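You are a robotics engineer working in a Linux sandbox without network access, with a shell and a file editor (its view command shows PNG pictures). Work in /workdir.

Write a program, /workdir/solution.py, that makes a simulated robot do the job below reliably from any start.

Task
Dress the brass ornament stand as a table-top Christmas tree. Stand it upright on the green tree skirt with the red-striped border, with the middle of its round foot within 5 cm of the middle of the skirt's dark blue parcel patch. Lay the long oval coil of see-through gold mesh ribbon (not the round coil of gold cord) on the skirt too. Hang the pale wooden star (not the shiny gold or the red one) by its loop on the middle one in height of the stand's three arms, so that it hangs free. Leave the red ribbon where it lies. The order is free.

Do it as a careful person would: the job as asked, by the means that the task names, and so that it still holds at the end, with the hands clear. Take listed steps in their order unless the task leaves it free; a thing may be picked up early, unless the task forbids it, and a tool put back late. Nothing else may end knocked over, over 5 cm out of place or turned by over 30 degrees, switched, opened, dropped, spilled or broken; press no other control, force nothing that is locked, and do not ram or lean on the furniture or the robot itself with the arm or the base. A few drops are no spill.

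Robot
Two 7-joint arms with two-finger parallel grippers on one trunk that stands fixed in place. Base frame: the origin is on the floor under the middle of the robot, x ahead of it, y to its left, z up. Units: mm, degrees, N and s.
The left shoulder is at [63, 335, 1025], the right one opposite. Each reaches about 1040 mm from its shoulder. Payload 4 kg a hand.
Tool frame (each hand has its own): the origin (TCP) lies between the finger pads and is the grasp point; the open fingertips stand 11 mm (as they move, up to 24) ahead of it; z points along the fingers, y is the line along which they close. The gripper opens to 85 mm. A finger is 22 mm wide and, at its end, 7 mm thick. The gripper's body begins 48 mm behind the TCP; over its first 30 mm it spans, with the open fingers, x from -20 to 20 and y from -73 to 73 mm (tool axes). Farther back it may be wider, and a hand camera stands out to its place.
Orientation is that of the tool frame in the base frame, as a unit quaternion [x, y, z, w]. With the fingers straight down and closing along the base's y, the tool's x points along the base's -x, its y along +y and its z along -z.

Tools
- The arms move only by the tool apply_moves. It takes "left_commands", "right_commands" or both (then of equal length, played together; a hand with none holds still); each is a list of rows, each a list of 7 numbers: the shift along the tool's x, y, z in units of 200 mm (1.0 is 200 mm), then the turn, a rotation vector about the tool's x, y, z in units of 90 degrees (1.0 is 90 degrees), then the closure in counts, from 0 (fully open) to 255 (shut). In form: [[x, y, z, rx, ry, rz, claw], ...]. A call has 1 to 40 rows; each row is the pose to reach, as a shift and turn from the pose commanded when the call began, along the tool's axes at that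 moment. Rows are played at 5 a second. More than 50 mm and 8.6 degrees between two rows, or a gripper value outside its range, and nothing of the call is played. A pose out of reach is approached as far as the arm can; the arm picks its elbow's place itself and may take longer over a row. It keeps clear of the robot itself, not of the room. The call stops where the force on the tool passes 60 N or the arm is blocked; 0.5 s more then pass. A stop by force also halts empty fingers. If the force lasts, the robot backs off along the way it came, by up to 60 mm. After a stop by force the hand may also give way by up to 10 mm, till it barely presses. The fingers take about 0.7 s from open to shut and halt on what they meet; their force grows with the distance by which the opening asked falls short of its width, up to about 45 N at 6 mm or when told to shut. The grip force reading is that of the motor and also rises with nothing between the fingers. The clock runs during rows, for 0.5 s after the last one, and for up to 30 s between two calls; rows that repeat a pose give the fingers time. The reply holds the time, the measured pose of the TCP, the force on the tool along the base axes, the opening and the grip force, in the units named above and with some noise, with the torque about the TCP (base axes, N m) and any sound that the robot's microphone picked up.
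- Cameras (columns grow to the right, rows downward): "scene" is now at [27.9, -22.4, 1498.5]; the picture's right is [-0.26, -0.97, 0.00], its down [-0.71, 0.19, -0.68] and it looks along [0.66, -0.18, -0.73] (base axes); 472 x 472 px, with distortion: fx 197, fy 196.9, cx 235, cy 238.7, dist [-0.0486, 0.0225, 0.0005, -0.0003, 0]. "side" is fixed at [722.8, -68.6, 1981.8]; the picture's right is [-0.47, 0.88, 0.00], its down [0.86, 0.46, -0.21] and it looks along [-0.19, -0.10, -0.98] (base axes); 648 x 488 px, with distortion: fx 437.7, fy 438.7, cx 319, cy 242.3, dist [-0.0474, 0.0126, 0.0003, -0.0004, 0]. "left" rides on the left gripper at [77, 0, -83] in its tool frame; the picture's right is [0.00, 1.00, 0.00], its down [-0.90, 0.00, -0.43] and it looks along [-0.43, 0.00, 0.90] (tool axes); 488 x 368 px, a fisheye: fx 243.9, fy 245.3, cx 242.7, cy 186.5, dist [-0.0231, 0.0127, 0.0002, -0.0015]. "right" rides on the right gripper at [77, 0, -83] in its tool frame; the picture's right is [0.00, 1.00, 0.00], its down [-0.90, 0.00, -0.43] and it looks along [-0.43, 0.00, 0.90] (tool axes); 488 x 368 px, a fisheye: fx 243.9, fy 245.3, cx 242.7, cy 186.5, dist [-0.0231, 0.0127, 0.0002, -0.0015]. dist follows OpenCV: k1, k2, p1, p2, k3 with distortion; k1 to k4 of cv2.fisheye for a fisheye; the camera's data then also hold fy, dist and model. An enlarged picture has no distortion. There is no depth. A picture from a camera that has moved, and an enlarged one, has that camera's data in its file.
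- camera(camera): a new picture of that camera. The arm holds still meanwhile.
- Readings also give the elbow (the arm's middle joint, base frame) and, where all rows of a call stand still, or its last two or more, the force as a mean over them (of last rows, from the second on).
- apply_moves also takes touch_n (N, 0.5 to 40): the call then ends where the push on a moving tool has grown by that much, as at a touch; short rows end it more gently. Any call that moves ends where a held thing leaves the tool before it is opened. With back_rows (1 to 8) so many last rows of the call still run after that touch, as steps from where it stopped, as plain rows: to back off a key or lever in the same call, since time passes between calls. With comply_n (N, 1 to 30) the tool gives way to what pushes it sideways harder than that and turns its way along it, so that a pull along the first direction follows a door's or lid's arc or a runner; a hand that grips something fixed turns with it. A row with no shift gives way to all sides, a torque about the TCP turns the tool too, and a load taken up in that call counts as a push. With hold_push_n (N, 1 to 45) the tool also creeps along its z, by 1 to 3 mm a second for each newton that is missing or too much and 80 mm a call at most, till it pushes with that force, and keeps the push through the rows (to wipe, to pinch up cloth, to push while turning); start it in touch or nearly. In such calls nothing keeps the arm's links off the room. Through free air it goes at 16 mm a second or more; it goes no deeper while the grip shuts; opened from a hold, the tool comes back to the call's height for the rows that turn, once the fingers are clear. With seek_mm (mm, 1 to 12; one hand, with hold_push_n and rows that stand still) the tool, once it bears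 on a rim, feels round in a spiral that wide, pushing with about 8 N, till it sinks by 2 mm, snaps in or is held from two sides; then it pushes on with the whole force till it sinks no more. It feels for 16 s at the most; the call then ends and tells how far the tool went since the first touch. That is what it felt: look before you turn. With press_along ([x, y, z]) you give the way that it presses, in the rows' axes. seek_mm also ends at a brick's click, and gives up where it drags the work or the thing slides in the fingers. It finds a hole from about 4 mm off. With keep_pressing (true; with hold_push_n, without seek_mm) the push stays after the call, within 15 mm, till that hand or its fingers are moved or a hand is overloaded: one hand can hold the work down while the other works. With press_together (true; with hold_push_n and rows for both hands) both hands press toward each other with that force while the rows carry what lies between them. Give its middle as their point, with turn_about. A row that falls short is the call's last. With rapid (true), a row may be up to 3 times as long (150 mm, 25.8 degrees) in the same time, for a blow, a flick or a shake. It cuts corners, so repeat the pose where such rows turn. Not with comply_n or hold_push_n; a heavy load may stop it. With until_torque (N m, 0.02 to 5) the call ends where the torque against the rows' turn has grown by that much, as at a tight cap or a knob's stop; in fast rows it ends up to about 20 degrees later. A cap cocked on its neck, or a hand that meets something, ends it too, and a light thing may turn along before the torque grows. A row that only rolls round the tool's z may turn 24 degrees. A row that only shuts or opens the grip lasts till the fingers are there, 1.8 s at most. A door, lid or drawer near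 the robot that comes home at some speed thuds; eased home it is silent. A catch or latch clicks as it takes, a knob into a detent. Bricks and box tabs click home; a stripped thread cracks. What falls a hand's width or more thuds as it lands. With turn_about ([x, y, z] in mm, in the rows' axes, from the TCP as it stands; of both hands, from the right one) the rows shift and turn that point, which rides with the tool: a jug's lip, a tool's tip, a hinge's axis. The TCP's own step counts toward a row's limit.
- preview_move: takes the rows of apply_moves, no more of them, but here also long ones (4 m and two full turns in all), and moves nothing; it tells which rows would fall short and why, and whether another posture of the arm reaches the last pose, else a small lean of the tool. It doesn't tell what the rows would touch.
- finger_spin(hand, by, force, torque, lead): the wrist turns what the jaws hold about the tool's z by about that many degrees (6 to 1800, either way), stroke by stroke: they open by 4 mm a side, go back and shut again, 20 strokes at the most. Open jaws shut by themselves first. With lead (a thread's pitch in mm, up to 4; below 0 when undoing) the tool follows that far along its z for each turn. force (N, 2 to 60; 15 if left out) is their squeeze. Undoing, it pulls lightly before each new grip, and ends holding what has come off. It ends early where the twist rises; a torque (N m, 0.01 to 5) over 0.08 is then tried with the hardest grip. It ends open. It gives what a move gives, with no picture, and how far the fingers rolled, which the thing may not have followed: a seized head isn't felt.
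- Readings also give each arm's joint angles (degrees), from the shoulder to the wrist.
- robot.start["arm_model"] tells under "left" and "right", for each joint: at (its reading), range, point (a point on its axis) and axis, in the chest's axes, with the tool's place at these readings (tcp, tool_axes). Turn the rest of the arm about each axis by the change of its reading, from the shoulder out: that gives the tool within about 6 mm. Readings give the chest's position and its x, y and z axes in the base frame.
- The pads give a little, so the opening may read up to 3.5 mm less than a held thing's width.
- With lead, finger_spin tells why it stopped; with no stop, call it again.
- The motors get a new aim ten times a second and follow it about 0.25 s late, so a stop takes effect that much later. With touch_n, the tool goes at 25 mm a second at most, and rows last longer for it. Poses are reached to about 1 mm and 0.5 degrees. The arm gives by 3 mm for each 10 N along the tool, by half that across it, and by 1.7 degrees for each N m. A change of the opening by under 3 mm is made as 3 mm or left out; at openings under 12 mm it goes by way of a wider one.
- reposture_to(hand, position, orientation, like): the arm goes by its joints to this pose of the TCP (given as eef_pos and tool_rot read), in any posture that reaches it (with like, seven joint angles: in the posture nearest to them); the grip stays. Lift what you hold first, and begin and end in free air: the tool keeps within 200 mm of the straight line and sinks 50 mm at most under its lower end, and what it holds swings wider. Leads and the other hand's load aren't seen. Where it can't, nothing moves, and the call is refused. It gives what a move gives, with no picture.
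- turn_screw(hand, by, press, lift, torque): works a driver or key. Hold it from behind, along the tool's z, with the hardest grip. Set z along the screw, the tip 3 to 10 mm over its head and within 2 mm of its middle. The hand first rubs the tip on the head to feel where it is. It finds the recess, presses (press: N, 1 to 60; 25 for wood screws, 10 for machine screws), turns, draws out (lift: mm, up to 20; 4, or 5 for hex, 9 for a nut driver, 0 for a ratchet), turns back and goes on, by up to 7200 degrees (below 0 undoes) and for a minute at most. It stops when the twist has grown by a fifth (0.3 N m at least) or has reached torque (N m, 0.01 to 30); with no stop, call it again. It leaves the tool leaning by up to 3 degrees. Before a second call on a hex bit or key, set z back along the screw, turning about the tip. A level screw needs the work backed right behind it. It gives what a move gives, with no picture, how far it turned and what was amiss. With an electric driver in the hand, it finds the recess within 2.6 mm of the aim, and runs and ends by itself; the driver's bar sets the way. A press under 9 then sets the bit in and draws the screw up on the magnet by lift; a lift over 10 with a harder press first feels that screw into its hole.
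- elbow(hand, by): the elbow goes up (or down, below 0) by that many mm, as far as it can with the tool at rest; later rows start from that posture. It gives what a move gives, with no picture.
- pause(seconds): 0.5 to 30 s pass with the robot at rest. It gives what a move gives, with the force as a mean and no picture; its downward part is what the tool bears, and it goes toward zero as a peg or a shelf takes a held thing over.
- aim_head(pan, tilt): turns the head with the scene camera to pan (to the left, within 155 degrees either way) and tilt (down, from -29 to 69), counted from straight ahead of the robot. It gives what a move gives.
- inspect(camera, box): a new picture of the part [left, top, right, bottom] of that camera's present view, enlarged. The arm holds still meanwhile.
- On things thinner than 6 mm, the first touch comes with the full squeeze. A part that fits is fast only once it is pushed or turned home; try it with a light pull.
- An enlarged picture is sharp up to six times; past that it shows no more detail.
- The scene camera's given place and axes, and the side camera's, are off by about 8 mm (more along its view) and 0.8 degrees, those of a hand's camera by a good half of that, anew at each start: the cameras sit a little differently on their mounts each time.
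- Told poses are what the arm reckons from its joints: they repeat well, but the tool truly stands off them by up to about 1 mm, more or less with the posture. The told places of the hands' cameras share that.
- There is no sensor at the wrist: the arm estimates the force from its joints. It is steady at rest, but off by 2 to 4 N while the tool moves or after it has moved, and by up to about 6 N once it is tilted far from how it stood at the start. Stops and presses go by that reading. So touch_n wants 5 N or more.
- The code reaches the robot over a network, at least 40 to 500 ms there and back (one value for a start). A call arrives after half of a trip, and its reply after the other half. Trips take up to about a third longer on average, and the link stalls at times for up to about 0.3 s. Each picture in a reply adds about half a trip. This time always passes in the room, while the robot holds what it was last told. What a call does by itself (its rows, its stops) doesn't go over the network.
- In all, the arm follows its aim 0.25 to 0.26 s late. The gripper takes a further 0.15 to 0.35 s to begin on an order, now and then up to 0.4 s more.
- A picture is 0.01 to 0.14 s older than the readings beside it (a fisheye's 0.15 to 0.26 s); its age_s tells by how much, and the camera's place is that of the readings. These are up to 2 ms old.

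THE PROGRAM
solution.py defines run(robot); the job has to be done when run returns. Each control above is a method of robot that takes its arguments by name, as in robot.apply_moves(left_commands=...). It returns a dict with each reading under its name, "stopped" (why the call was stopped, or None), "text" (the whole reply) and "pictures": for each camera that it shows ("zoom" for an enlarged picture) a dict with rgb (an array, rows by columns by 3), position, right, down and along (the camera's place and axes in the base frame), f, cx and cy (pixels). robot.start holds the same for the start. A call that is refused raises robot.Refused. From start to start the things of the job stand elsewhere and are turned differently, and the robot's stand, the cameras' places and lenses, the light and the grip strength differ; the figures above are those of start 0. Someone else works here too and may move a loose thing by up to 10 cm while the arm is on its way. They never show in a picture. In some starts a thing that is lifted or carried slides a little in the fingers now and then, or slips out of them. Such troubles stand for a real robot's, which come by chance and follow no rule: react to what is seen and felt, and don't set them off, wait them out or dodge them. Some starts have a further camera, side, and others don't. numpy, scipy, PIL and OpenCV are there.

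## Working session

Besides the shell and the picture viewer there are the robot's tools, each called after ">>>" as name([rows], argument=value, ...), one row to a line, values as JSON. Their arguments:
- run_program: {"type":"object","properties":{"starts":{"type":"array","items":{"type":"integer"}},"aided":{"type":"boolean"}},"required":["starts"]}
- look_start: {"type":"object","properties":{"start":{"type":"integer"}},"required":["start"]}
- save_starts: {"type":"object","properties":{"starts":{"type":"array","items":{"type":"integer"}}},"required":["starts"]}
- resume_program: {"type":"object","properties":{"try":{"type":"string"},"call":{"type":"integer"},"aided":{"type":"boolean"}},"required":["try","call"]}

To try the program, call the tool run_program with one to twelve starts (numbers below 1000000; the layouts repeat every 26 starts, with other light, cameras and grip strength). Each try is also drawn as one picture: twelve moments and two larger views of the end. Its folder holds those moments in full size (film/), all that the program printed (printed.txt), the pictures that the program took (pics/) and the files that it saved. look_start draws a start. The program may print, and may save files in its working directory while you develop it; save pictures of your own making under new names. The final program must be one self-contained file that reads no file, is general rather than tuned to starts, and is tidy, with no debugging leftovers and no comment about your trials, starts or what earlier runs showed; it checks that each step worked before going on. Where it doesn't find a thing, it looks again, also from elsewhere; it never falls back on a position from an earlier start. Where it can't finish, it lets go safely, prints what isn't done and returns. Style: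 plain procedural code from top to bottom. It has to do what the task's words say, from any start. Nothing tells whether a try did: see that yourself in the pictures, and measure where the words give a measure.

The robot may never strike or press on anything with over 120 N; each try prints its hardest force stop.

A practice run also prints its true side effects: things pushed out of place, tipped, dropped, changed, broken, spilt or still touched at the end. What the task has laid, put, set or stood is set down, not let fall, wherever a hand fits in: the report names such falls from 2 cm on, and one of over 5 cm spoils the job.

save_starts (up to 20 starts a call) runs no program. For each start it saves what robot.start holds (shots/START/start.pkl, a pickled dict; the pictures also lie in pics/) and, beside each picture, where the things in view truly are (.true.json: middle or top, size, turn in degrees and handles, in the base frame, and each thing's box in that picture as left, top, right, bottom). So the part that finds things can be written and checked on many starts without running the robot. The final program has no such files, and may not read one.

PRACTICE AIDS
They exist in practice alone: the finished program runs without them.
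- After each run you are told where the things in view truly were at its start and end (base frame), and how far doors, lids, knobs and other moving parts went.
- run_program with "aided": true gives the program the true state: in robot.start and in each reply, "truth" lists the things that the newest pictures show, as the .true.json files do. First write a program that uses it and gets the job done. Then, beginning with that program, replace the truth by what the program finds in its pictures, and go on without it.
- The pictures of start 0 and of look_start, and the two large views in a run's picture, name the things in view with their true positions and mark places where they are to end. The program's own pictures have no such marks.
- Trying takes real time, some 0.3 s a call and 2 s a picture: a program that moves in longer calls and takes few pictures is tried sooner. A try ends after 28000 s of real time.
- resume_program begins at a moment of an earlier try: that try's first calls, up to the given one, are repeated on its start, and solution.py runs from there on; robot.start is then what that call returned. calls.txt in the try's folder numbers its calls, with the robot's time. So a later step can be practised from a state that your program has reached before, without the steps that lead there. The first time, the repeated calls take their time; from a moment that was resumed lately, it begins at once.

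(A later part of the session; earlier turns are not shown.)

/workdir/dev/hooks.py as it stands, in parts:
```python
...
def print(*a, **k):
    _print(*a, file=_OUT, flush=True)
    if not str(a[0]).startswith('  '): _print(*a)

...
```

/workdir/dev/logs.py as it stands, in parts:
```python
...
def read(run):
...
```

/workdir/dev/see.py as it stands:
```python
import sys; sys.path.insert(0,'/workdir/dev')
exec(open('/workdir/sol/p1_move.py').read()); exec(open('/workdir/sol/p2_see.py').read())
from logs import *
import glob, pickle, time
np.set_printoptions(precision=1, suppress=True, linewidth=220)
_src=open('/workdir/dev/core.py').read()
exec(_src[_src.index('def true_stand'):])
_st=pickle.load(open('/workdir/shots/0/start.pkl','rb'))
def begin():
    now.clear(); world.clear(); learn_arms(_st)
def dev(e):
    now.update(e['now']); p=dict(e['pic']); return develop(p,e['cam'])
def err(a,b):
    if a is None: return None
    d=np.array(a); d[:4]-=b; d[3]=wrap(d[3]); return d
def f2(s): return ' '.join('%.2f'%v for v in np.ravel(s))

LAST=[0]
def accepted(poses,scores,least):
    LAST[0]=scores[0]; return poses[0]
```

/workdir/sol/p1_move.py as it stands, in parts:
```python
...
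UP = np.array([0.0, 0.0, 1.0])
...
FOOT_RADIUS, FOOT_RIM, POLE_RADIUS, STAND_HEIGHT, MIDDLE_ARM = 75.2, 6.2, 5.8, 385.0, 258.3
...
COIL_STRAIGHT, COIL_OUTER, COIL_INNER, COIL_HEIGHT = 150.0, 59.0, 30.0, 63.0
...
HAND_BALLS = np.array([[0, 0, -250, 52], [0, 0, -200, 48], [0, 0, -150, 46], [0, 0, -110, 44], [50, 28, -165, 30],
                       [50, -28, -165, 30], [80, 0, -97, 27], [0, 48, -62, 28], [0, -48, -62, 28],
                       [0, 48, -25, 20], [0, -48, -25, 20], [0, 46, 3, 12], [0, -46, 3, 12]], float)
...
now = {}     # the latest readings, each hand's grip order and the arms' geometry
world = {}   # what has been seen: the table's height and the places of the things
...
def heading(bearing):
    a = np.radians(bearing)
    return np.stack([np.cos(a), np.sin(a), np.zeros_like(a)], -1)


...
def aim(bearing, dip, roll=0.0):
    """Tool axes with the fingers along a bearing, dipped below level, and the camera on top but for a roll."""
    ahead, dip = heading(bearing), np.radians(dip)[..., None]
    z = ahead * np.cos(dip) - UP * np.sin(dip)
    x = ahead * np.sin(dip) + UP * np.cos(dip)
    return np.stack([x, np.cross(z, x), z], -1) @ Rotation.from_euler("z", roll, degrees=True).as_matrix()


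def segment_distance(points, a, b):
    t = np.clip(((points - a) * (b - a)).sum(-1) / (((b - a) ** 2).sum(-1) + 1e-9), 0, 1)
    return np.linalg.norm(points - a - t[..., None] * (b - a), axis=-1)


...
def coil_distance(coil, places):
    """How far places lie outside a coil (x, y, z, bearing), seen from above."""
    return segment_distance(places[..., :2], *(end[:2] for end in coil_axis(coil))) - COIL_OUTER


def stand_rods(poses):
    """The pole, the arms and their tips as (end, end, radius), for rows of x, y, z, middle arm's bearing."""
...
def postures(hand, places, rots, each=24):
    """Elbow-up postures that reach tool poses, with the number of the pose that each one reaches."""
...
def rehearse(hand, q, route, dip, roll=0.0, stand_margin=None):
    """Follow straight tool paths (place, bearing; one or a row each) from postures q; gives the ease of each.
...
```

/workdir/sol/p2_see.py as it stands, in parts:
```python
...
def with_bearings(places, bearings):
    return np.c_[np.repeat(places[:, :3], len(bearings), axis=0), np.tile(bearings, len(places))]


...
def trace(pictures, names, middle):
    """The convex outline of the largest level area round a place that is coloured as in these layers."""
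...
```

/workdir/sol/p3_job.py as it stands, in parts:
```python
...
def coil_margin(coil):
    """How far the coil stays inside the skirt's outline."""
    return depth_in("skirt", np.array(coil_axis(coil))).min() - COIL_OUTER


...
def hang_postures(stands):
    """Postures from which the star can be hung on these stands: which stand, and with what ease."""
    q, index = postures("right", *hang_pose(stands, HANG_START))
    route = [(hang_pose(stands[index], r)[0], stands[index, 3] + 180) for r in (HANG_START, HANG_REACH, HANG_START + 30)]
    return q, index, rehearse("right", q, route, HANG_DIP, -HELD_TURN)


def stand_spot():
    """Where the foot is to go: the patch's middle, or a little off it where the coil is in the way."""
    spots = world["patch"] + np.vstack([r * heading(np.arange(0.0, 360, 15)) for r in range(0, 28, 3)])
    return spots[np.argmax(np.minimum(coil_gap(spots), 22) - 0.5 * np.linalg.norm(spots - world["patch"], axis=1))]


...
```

View /workdir/view/a.png

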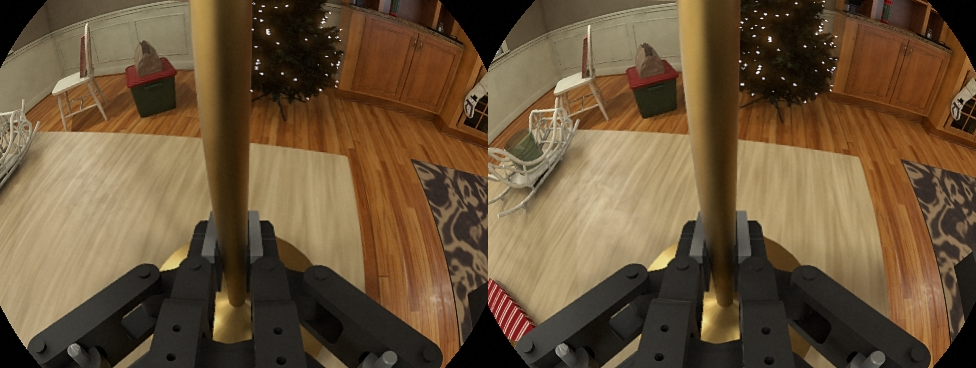

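```bash
cd /workdir && cat > dev/x3.py <<'EOF'
exec(open('/workdir/dev/see.py').read()); exec(open('/workdir/sol/p3_job.py').read())
L=read('runs/014_start0'); begin()
i=[i for i,e in enumerate(L) if 'take_pole' in e['tag']][0]
now.update(L[i-1]['now']); W=dict(L[i]['world']); W['table']=float(W['table'])
print(W['coil'])
turns=np.arange(130.,300,10); print(' '*12,*['%4d'%t for t in turns])
for dx in (-50,0,50):
  for dy in (0,-50,-100):
    d=np.array([dx,dy,0.]); world.update(W); world['patch']=W['patch']+d; world['skirt']=W['skirt']+d[:2]; world['coil']=W['coil']+np.r_[d,0]
    spot=stand_spot()
    _, index, ease = hang_postures(with_bearings(spot[None], turns))
    print('%5d %5d '%(dx,dy),*['%4d'%ease[index==k].max(initial=0) for k in range(len(turns))])
print('coil dist r70', *['%4d'%v for v in coil_distance(world['coil'],spot+70*heading(turns))])
print('coil dist 150', *['%4d'%v for v in coil_distance(world['coil'],spot+150*heading(turns))])
EOF
python3 dev/x3.py; grep -h "find_arms" runs/01[45]_*/trace.txt | cut -c1-100; for f in runs/015_*; do grep -A8 "> thread_star" $f/trace.txt | grep -o "p\[[^]]*\]" | tr '\n' ' '; echo; done
```

```text
[679.2 -45.9 773.2 -38.4]
              130  140  150  160  170  180  190  200  210  220  230  240  250  260  270  280  290
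  -50     0     0    0    0    4   14   18    0   11    6    2    7   17   31   48   50   33    0
  -50   -50     0    0    0    6   11   10    0    7    0    0    4   17   32   49   47   32    0
  -50  -100     0    0    7   13   11    0    0    0    0    0    4   18   33   51   43   30    0
    0     0     0    0    0   11   19   28   30   19   12    9   16   27   41   53   44   10    0
    0   -50     0    0   10   18   23   31   23   11    5    5   13   26   41   52   43    8    0
    0  -100     0    0   14   19   28   28   15    4    0    3   13   27   43   50   40    3    0
   50     0     0    0    0   22   28   37   35   24   18   17   24   36   50   49   27    0    0
   50   -50     0    0    6   23   31   35   26   17   12   13   23   35   47   50   27    0    0
   50  -100     0    0   20   23   33   32   19   10    7   11   22   36   43   49   24    0    0
coil dist r70  119  108   96   83   71   60   50   42   36   33   31   32   35   40   46   55   65
coil dist 150  163  143  122   99   75   49   24   -1  -27  -45  -48  -46  -40  -30  -15    2   23
    @ find_arms [688.1 150.9 769.5 256.7] 0.55 ok err [-2.3 -2.1 -0.5  0.7]
    @ find_arms [701.3  52.2 769.6 256.1] 0.46 ok err [-1.1 -1.8 -0.4  0.1]
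    @ find_arms [699.  153.2 770.5 255.6] 0.52 ok err [ 0.6  0.1  0.5 -0.4]
    @ find_arms [698.   58.4 770.8 253.5] 0.54 ok err [ 1.2 -0.1  0.8 -0.5]
    @ find_arms [737.8  56.7 769.7 163.5] 0.45 ok err [-1.   0.7 -0.3  0.5]
    @ find_arms [647.8 154.7 770.7 258.1] 0.55 ok err [ 1.7 -0.8  0.7  0.1]
    @ find_arms [744.9 105.6 772.8 184. ] 0.65 ok err [ 8.4 -0.6  2.8  1. ]
    @ find_arms [690.8 159.4 769.4 253.4] 0.55 ok err [-1.2  0.7 -0.6  0.5]
    @ find_arms [752.5 172.3 763.  247.7] 0.57 ok err [ 0.5 -0.5  1.  -0.3]
    @ find_arms [700.2 153.1 773.1 245.4] 0.42 ok err [ 2.6 -0.1  3.1 -0.6]
    @ find_arms [687.9 156.5 769.5 191.7] 0.68 ok err [-1.1 -0.5 -0.5 -0.3]
    @ find_arms [640.8  53.5 769.4 269.7] 0.57 ok err [-0.5 -3.2 -0.6  0.7]
    @ find_arms [691.3 108.1 770.2 271.7] 0.59 ok err [0.3 0.  0.2 0.7]
p[604, -222, 908] p[658, -277, 948] p[716, -106, 950] p[663, -9, 976] 
p[577, -326, 905] p[620, -359, 936] p[695, -194, 942] p[653, -98, 975] 
p[531, -166, 979] p[582, 103, 974] 
p[553, -210, 900] p[601, -256, 928] p[657, -92, 936] p[617, -8, 976] 
p[514, -38, 1021] p[560, -106, 956] p[574, 97, 974] 
p[584, -222, 899] p[625, -271, 930] p[685, -98, 936] p[647, 3, 975] 
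p[622, -226, 900] p[666, -281, 937] p[732, -99, 936] p[693, 20, 968] 
p[501, -224, 993] p[604, -147, 952] p[661, -73, 938] p[667, -17, 947] 
p[467, -70, 967] p[528, 120, 976] 
p[653, -161, 922] p[690, -179, 965] p[647, -204, 983] 
p[609, -145, 1034] p[808, -47, 1101] p[699, -53, 976] 
p[745, -174, 906] p[689, -167, 964] p[745, -112, 980] p[746, -115, 981] 
```

```bash
cd /workdir && cat > dev/sl3.py <<'EOF'
import sys,re,ast
for f in sys.argv[1:]:
    try: L=open(f+'/trace.txt').read().split('\n')
    except Exception: continue
    op={'l':85,'r':85}; t0={}; last=None; out=[]
    for l in L:
        m=re.match(r'\s+## TRUE \d+ (wooden|gold).*? (\[.*?\]) -> (\[.*?\]) (.*)',l)
        if m: last=m[3]+' '+m[4]
        m=re.match(r'\s+#(\d+) t(\d+) (\S+) (\w) p(\[.*?\]) q(\[.*?\]) F(\[.*?\]) o([\d.]+)/(\d+) (.*)',l)
        if m:
            h=m[4]; o=float(m[8]); g=float(m[9]); t=int(m[2])
            if g>8 and h not in t0: t0[h]=t
            if g<3: t0.pop(h,None)
            if h in t0 and ((h=='r' and op[h]>55 and op[h]<82 and o<55) or (h=='l' and 1<op[h]<20 and o<=1)): out.append('%s LOST +%ds at %s -> %s'%(h,t-t0[h],m[5],last))
            op[h]=o
    if out: print(f[5:],out)
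EOF
python3 dev/sl3.py runs/0*; ls runs/*/trace.txt | wc -l; ls runs | wc -l
```

```text
012_start34 ['r LOST +25s at [604, 136, 956] -> [599.0, 135.0, 1011.0] -79.0 28']
30
45
```

```bash
cd /workdir && grep -n "> thread_star" -A22 runs/015_start63/trace.txt | cut -c1-170; grep -c "> pick_star" runs/01[45]*/trace.txt | tr '\n' ' '; for f in runs/01[23]*; do echo -n "$(grep -c 'r p.*o7[3-8]\.[0-9]/' $f/trace.txt) "; done
```

```text
112:  > thread_star True 
113-      ## TRUE 85 wooden star ornament [481.0, -203.0, 860.0] -> [764.0, -182.0, 904.0] -131.0 83
114-   #85 t211 repost r p[745, -174, 906] q[-17, 46, -32, 96, -113, 4, 86] F[1.0, 0.7, 1.0] o76.0/22  
115-      ## TRUE 86 wooden star ornament [764.0, -182.0, 904.0] -> [704.0, -159.0, 977.0] -35.0 44
116-   #86 t216 repost r p[689, -167, 964] q[-24, 54, -18, 91, -82, 61, 118] F[3.5, 0.4, -0.1] o76.0/21  
117-      ## TRUE 87 wooden star ornament [704.0, -159.0, 977.0] -> [715.0, -85.0, 799.0] 94.0 110
118-   #87 t218 repost r p[745, -112, 980] q[-11, 65, -8, 62, -80, 79, 134] F[2.3, -0.8, -0.6] o38.0/2 stopped (right hand): the held thing left the tool; the commanded p
119-  < thread_star False t218
120-   #88 t220 apply_ r p[746, -115, 981] q[-12, 65, -8, 62, -80, 79, 134] F[0.1, -1.1, -0.2] o85.2/0  
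121-  > star_hangs 
122-    @ find_hung_star [  9.6  12.1  44.1 -16.7] 0.27 REJECTED err 
123-    @ find_hung_star [  9.4  12.   43.5 -16.9] 0.29 REJECTED err 
124-   #93 t224 repost r p[694, -198, 988] q[-16, 59, 1, 78, -86, 88, 137] F[1.9, 1.2, -0.4] o85.2/0  
125-    @ find_hung_star [-11.1  12.9   7.9 -12.9] 0.25 REJECTED err 
126-  < star_hangs False t224
127-  > locate right star 
128-   #96 t228 repost r p[668, -159, 1014] q[-2, 34, 0, 81, -46, 56, 91] F[2.3, -0.2, -2.0] o85.2/0  
129-   #97 t230 repost r p[679, -184, 898] q[2, 39, -2, 88, -34, 36, 69] F[2.1, -0.7, 0.9] o85.2/0  
130-    @ find_star [736.8 -91.1 785.  168.  -10.8   4.8] 0.55 REJECTED err [ -1.1  -7.7  38.  -16. ]
131-   #100 t234 repost r p[700, -164, 1067] q[-3, 32, -7, 72, -30, 55, 74] F[2.4, -0.9, -0.2] o85.2/0  
132-   #101 t236 repost r p[724, -207, 899] q[-2, 53, 1, 58, -33, 67, 93] F[0.1, -0.8, 0.4] o85.2/0  
133-    @ find_star [735.4 -88.1 790.3 177.    2.   11.2] 0.49 REJECTED err [-2.6 -4.7 43.3 -7. ]
134-   #104 t240 repost r p[643, -147, 1001] q[9, 37, 1, 66, -20, 70, 59] F[0.7, -1.2, -1.2] o85.2/0  
runs/014_start0/trace.txt:2 runs/014_start27/trace.txt:1 runs/015_start52/trace.txt:1 runs/015_start53/trace.txt:1 runs/015_start54/trace.txt:1 runs/015_start55/trace.txt:1 runs/015_start56/trace.txt:1 runs/015_start57/trace.txt:1 runs/015_start58/trace.txt:1 runs/015_start59/trace.txt:1 runs/015_start60/trace.txt:1 runs/015_start61/trace.txt:1 runs/015_start62/trace.txt:1 runs/015_start63/trace.txt:1 0 0 0 0 0 0 0 0 0 0 0 0 4 9 11 9 
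```

```bash
cd /workdir && cat > dev/x4.py <<'EOF'
exec(open('/workdir/dev/see.py').read()); exec(open('/workdir/sol/p3_job.py').read())
L=read('runs/014_start0'); begin()
i=[i for i,e in enumerate(L) if 'carry_ribbon' in e['tag']][0]
now.update(L[i-1]['now']); W=dict(L[i]['world']); W['table']=float(W['table'])
def pinch(c,along): return c[:3]+along*heading(c[3])+43*heading(c[3]+90)+38*UP
def handgap(p,b,dip):
    c=p+HAND_BALLS[:,:3]@aim(b,dip).T
    return min((segment_distance(c,a[0],e[0])-r-HAND_BALLS[:,3]).min() for a,e,r in stand_rods(world['stand'][None]))
for dx,dy in ((0,0),(50,-100),(-50,0),(50,0),(-50,-100)):
    d=np.array([dx,dy,0.]); world.update(W); world['patch']=W['patch']+d; world['skirt']=W['skirt']+d[:2]; world['coil']=W['coil']+np.r_[d,0]
    coil=world['coil']; print('shift',dx,dy); P=world['patch']; world['stand']=np.r_[P,260.]
    for bearing in (110.,115,120,125,130,135,140):
        beside = P + (FOOT_RADIUS + COIL_OUTER + 16) * heading(bearing + 90)
        bed = max((np.r_[beside + t * heading(bearing), bearing] for t in range(-150, 200, 5)), key=coil_margin)
        out=[]
        for along in (50,0):
          o=[]
          for dip in (55.,65.,75.,85.):
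            take,leave,left=pinch(coil,along),pinch(bed,along),heading(bed[3]+90)
            mids=[]
            for t in (.25,.5,.75):
                b=coil[3]+t*(bearing-coil[3]); mids.append((P*[1,1,0]+(take[2]+140)*UP+240*heading(b+90)+((1-t)*(take-P)@heading(coil[3])+t*(leave-P)@heading(bearing))*heading(b),b))
            route=[(take + 90 * UP, coil[3]), (take, coil[3]), (take + 140 * UP, coil[3]),*mids,(leave + 135 * UP - 60 * left, bed[3]), (leave + 80 * UP - 50 * left, bed[3]), (leave, bed[3]),(leave + 120 * UP, bed[3])]
            q,_=postures('left',route[0][0],aim(coil[3],dip))
            o.append('%3d(%3d)'%(max(rehearse('left',q,route,dip,stand_margin=0).max(initial=-9),-9),min(handgap(p,b,dip) for p,b in route)))
          out.append(' '.join(o))
        print('  ',bearing,bed[:2]-d[:2],'margin %3.0f'%coil_margin(bed),' | '.join(out))
EOF
python3 dev/x4.py
python3 - <<'EOF'
import re,glob,ast,numpy as np
for f in sorted(glob.glob('/workdir/runs/*/trace.txt')):
    held=False; L=open(f).read().split('\n'); op={'l':85,'r':85}
    for i,l in enumerate(L):
        m=re.match(r'\s+#(\d+) t(\d+) (\S+) (\w) p.* o([\d.]+)/',l)
        if m: op[m[4]]=float(m[5])
        m=re.match(r'\s+## TRUE \d+ (.*?) (\[.*?\]) -> (\[.*?\])',l)
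        if m and min(op.values())>83 and np.linalg.norm(np.subtract(ast.literal_eval(m[2]),ast.literal_eval(m[3])))>15: print(f[14:26],l.strip()[:120])
EOF
```

```text
shift 0 0
   110.0 [542.  111.5] margin  -8  11( 48)  25( 57)  36( 62)  18( 67) |   2( 38)  18( 41)  30( 44)  38( 49)
   115 [544.1 103.6] margin   1   9( 41)  23( 59)  34( 64)  18( 70) |  -1( 31)  15( 39)  28( 43)  38( 48)
   120 [559.  74.] margin   2   3( 26)  16( 41)  28( 56)  18( 60) |  -9( 19)   5( 23)  22( 27)  35( 32)
   125 [583.6  38.6] margin   5  -9( 16)   5( 25)  22( 34)  18( 40) |  -9(  6)  -9(  3)  11(  4)  28(  8)
   130 [613.3   7.1] margin   8  -9(  4)  -9(  5)  12(  9)  17( 15) |  -9( 20)  -9( 10)  -9(  1)  16( -4)
   135 [644.  -16.4] margin  13  -9(  8)  -9(  0)  -9( -4)  17( -4) |  -9( 29)  -9( 24)  -9( 10)  -9(  2)
   140 [678.1 -35.5] margin  23  -9( 22)  -9( 15)  -9(  1)  -9(  0) |  -9( 43)  -9( 28)  -9( 17)  -9(  7)
shift 50 -100
   110.0 [542.  111.5] margin  -8  -9( 48)   3( 57)  20( 62)  -9( 67) |  -9( 38)  -9( 41)   2( 44)  21( 49)
   115 [544.1 103.6] margin   1  -9( 41)  -9( 59)  18( 64)  -9( 70) |  -9( 31)  -9( 39)  -9( 43)  21( 48)
   120 [559.  74.] margin   2  -9( 26)  -9( 41)   6( 56)  -9( 60) |  -9( 19)  -9( 23)  -9( 27)   7( 32)
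   125 [583.6  38.6] margin   5  -9( 16)  -9( 25)  -9( 34)  -9( 40) |  -9(  6)  -9(  3)  -9(  4)  -9(  8)
   130 [613.3   7.1] margin   8  -9(  4)  -9(  5)  -9(  9)  -9( 15) |  -9( 20)  -9( 10)  -9(  1)  -9( -4)
   135 [644.  -16.4] margin  13  -9(  8)  -9(  0)  -9( -4)  -9( -4) |  -9( 29)  -9( 24)  -9( 10)  -9(  2)
   140 [678.1 -35.5] margin  23  -9( 22)  -9( 15)  -9(  1)  -9(  0) |  -9( 43)  -9( 28)  -9( 17)  -9(  7)
shift -50 0
   110.0 [542.  111.5] margin  -8   4( 48)  19( 57)  33( 62)  33( 67) |   6( 38)  13( 41)  30( 44)  34( 49)
   115 [544.1 103.6] margin   1   2( 41)  19( 59)  33( 64)  33( 70) |   4( 31)  13( 39)  30( 43)  34( 48)
   120 [559.  74.] margin   2   0( 26)  18( 41)  32( 56)  34( 60) |  -1( 19)  13( 23)  28( 27)  34( 32)
   125 [583.6  38.6] margin   5  -2( 16)  15( 25)  27( 34)  34( 40) |  -9(  6)   3(  3)  20(  4)  32(  8)
   130 [613.3   7.1] margin   8  -9(  4)   4(  5)  20(  9)  31( 15) |  -9( 20)  -9( 10)   9(  1)  22( -4)
   135 [644.  -16.4] margin  13  -9(  8)  -9(  0)  12( -4)  18( -4) |  -9( 29)  -9( 24)  -9( 10)  17(  2)
   140 [678.1 -35.5] margin  23  -9( 22)  -9( 15)  -9(  1)  16(  0) |  -9( 43)  -9( 28)  -9( 17)  -9(  7)
shift 50 0
   110.0 [542.  111.5] margin  -8   8( 48)  19( 57)  20( 62)  -9( 67) |  -9( 38)   9( 41)  23( 44)  18( 49)
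   115 [544.1 103.6] margin   1   3( 41)  16( 59)  20( 64)  -9( 70) |  -9( 31)   4( 39)  20( 43)  18( 48)
   120 [559.  74.] margin   2  -9( 26)   6( 41)  20( 56)  -9( 60) |  -9( 19)  -9( 23)  11( 27)  18( 32)
   125 [583.6  38.6] margin   5  -9( 16)  -9( 25)  12( 34)  -9( 40) |  -9(  6)  -9(  3)  -9(  4)  14(  8)
   130 [613.3   7.1] margin   8  -9(  4)  -9(  5)  -9(  9)  -9( 15) |  -9( 20)  -9( 10)  -9(  1)  -9( -4)
   135 [644.  -16.4] margin  13  -9(  8)  -9(  0)  -9( -4)  -9( -4) |  -9( 29)  -9( 24)  -9( 10)  -9(  2)
   140 [678.1 -35.5] margin  23  -9( 22)  -9( 15)  -9(  1)  -9(  0) |  -9( 43)  -9( 28)  -9( 17)  -9(  7)
shift -50 -100
   110.0 [542.  111.5] margin  -8   3( 48)  18( 57)  32( 62)  40( 67) |  -6( 38)  11( 41)  25( 44)  37( 49)
   115 [544.1 103.6] margin   1   0( 41)  16( 59)  30( 64)  39( 70) |  -9( 31)   8( 39)  23( 43)  36( 48)
   120 [559.  74.] margin   2  -7( 26)  11( 41)  24( 56)  33( 60) |  -9( 19)  -9( 23)  16( 27)  29( 32)
   125 [583.6  38.6] margin   5  -9( 16)  -2( 25)  16( 34)  27( 40) |  -9(  6)  -9(  3)  -9(  4)  21(  8)
   130 [613.3   7.1] margin   8  -9(  4)  -9(  5)   5(  9)  17( 15) |  -9( 20)  -9( 10)  -9(  1)   5( -4)
   135 [644.  -16.4] margin  13  -9(  8)  -9(  0)  -9( -4)   8( -4) |  -9( 29)  -9( 24)  -9( 10)  -9(  2)
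   140 [678.1 -35.5] margin  23  -9( 22)  -9( 15)  -9(  1)  -9(  0) |  -9( 43)  -9( 28)  -9( 17)  -9(  7)
013_start27/ ## TRUE 169 wooden star ornament [602.0, -256.0, 792.0] -> [608.0, -247.0, 774.0] -11.0 103
015_start59/ ## TRUE 123 brass ornament stand [709.0, 140.0, 965.0] -> [686.0, 133.0, 963.0] 129.0 1
015_start59/ ## TRUE 123 wooden star ornament [669.0, 90.0, 980.0] -> [647.0, 87.0, 979.0] -25.0 2
015_start59/ ## TRUE 136 brass ornament stand [689.0, 130.0, 965.0] -> [669.0, 127.0, 964.0] 132.0 1
015_start59/ ## TRUE 136 wooden star ornament [652.0, 78.0, 978.0] -> [634.0, 78.0, 980.0] -21.0 1
015_start59/ ## TRUE 137 wooden star ornament [634.0, 78.0, 980.0] -> [648.0, 63.0, 984.0] -10.0 7
015_start59/ ## TRUE 140 wooden star ornament [652.0, 72.0, 984.0] -> [634.0, 61.0, 978.0] 6.0 3
015_start59/ ## TRUE 147 brass ornament stand [654.0, 112.0, 963.0] -> [632.0, 104.0, 963.0] 145.0 1
015_start59/ ## TRUE 147 wooden star ornament [625.0, 56.0, 978.0] -> [605.0, 44.0, 978.0] 12.0 1
```

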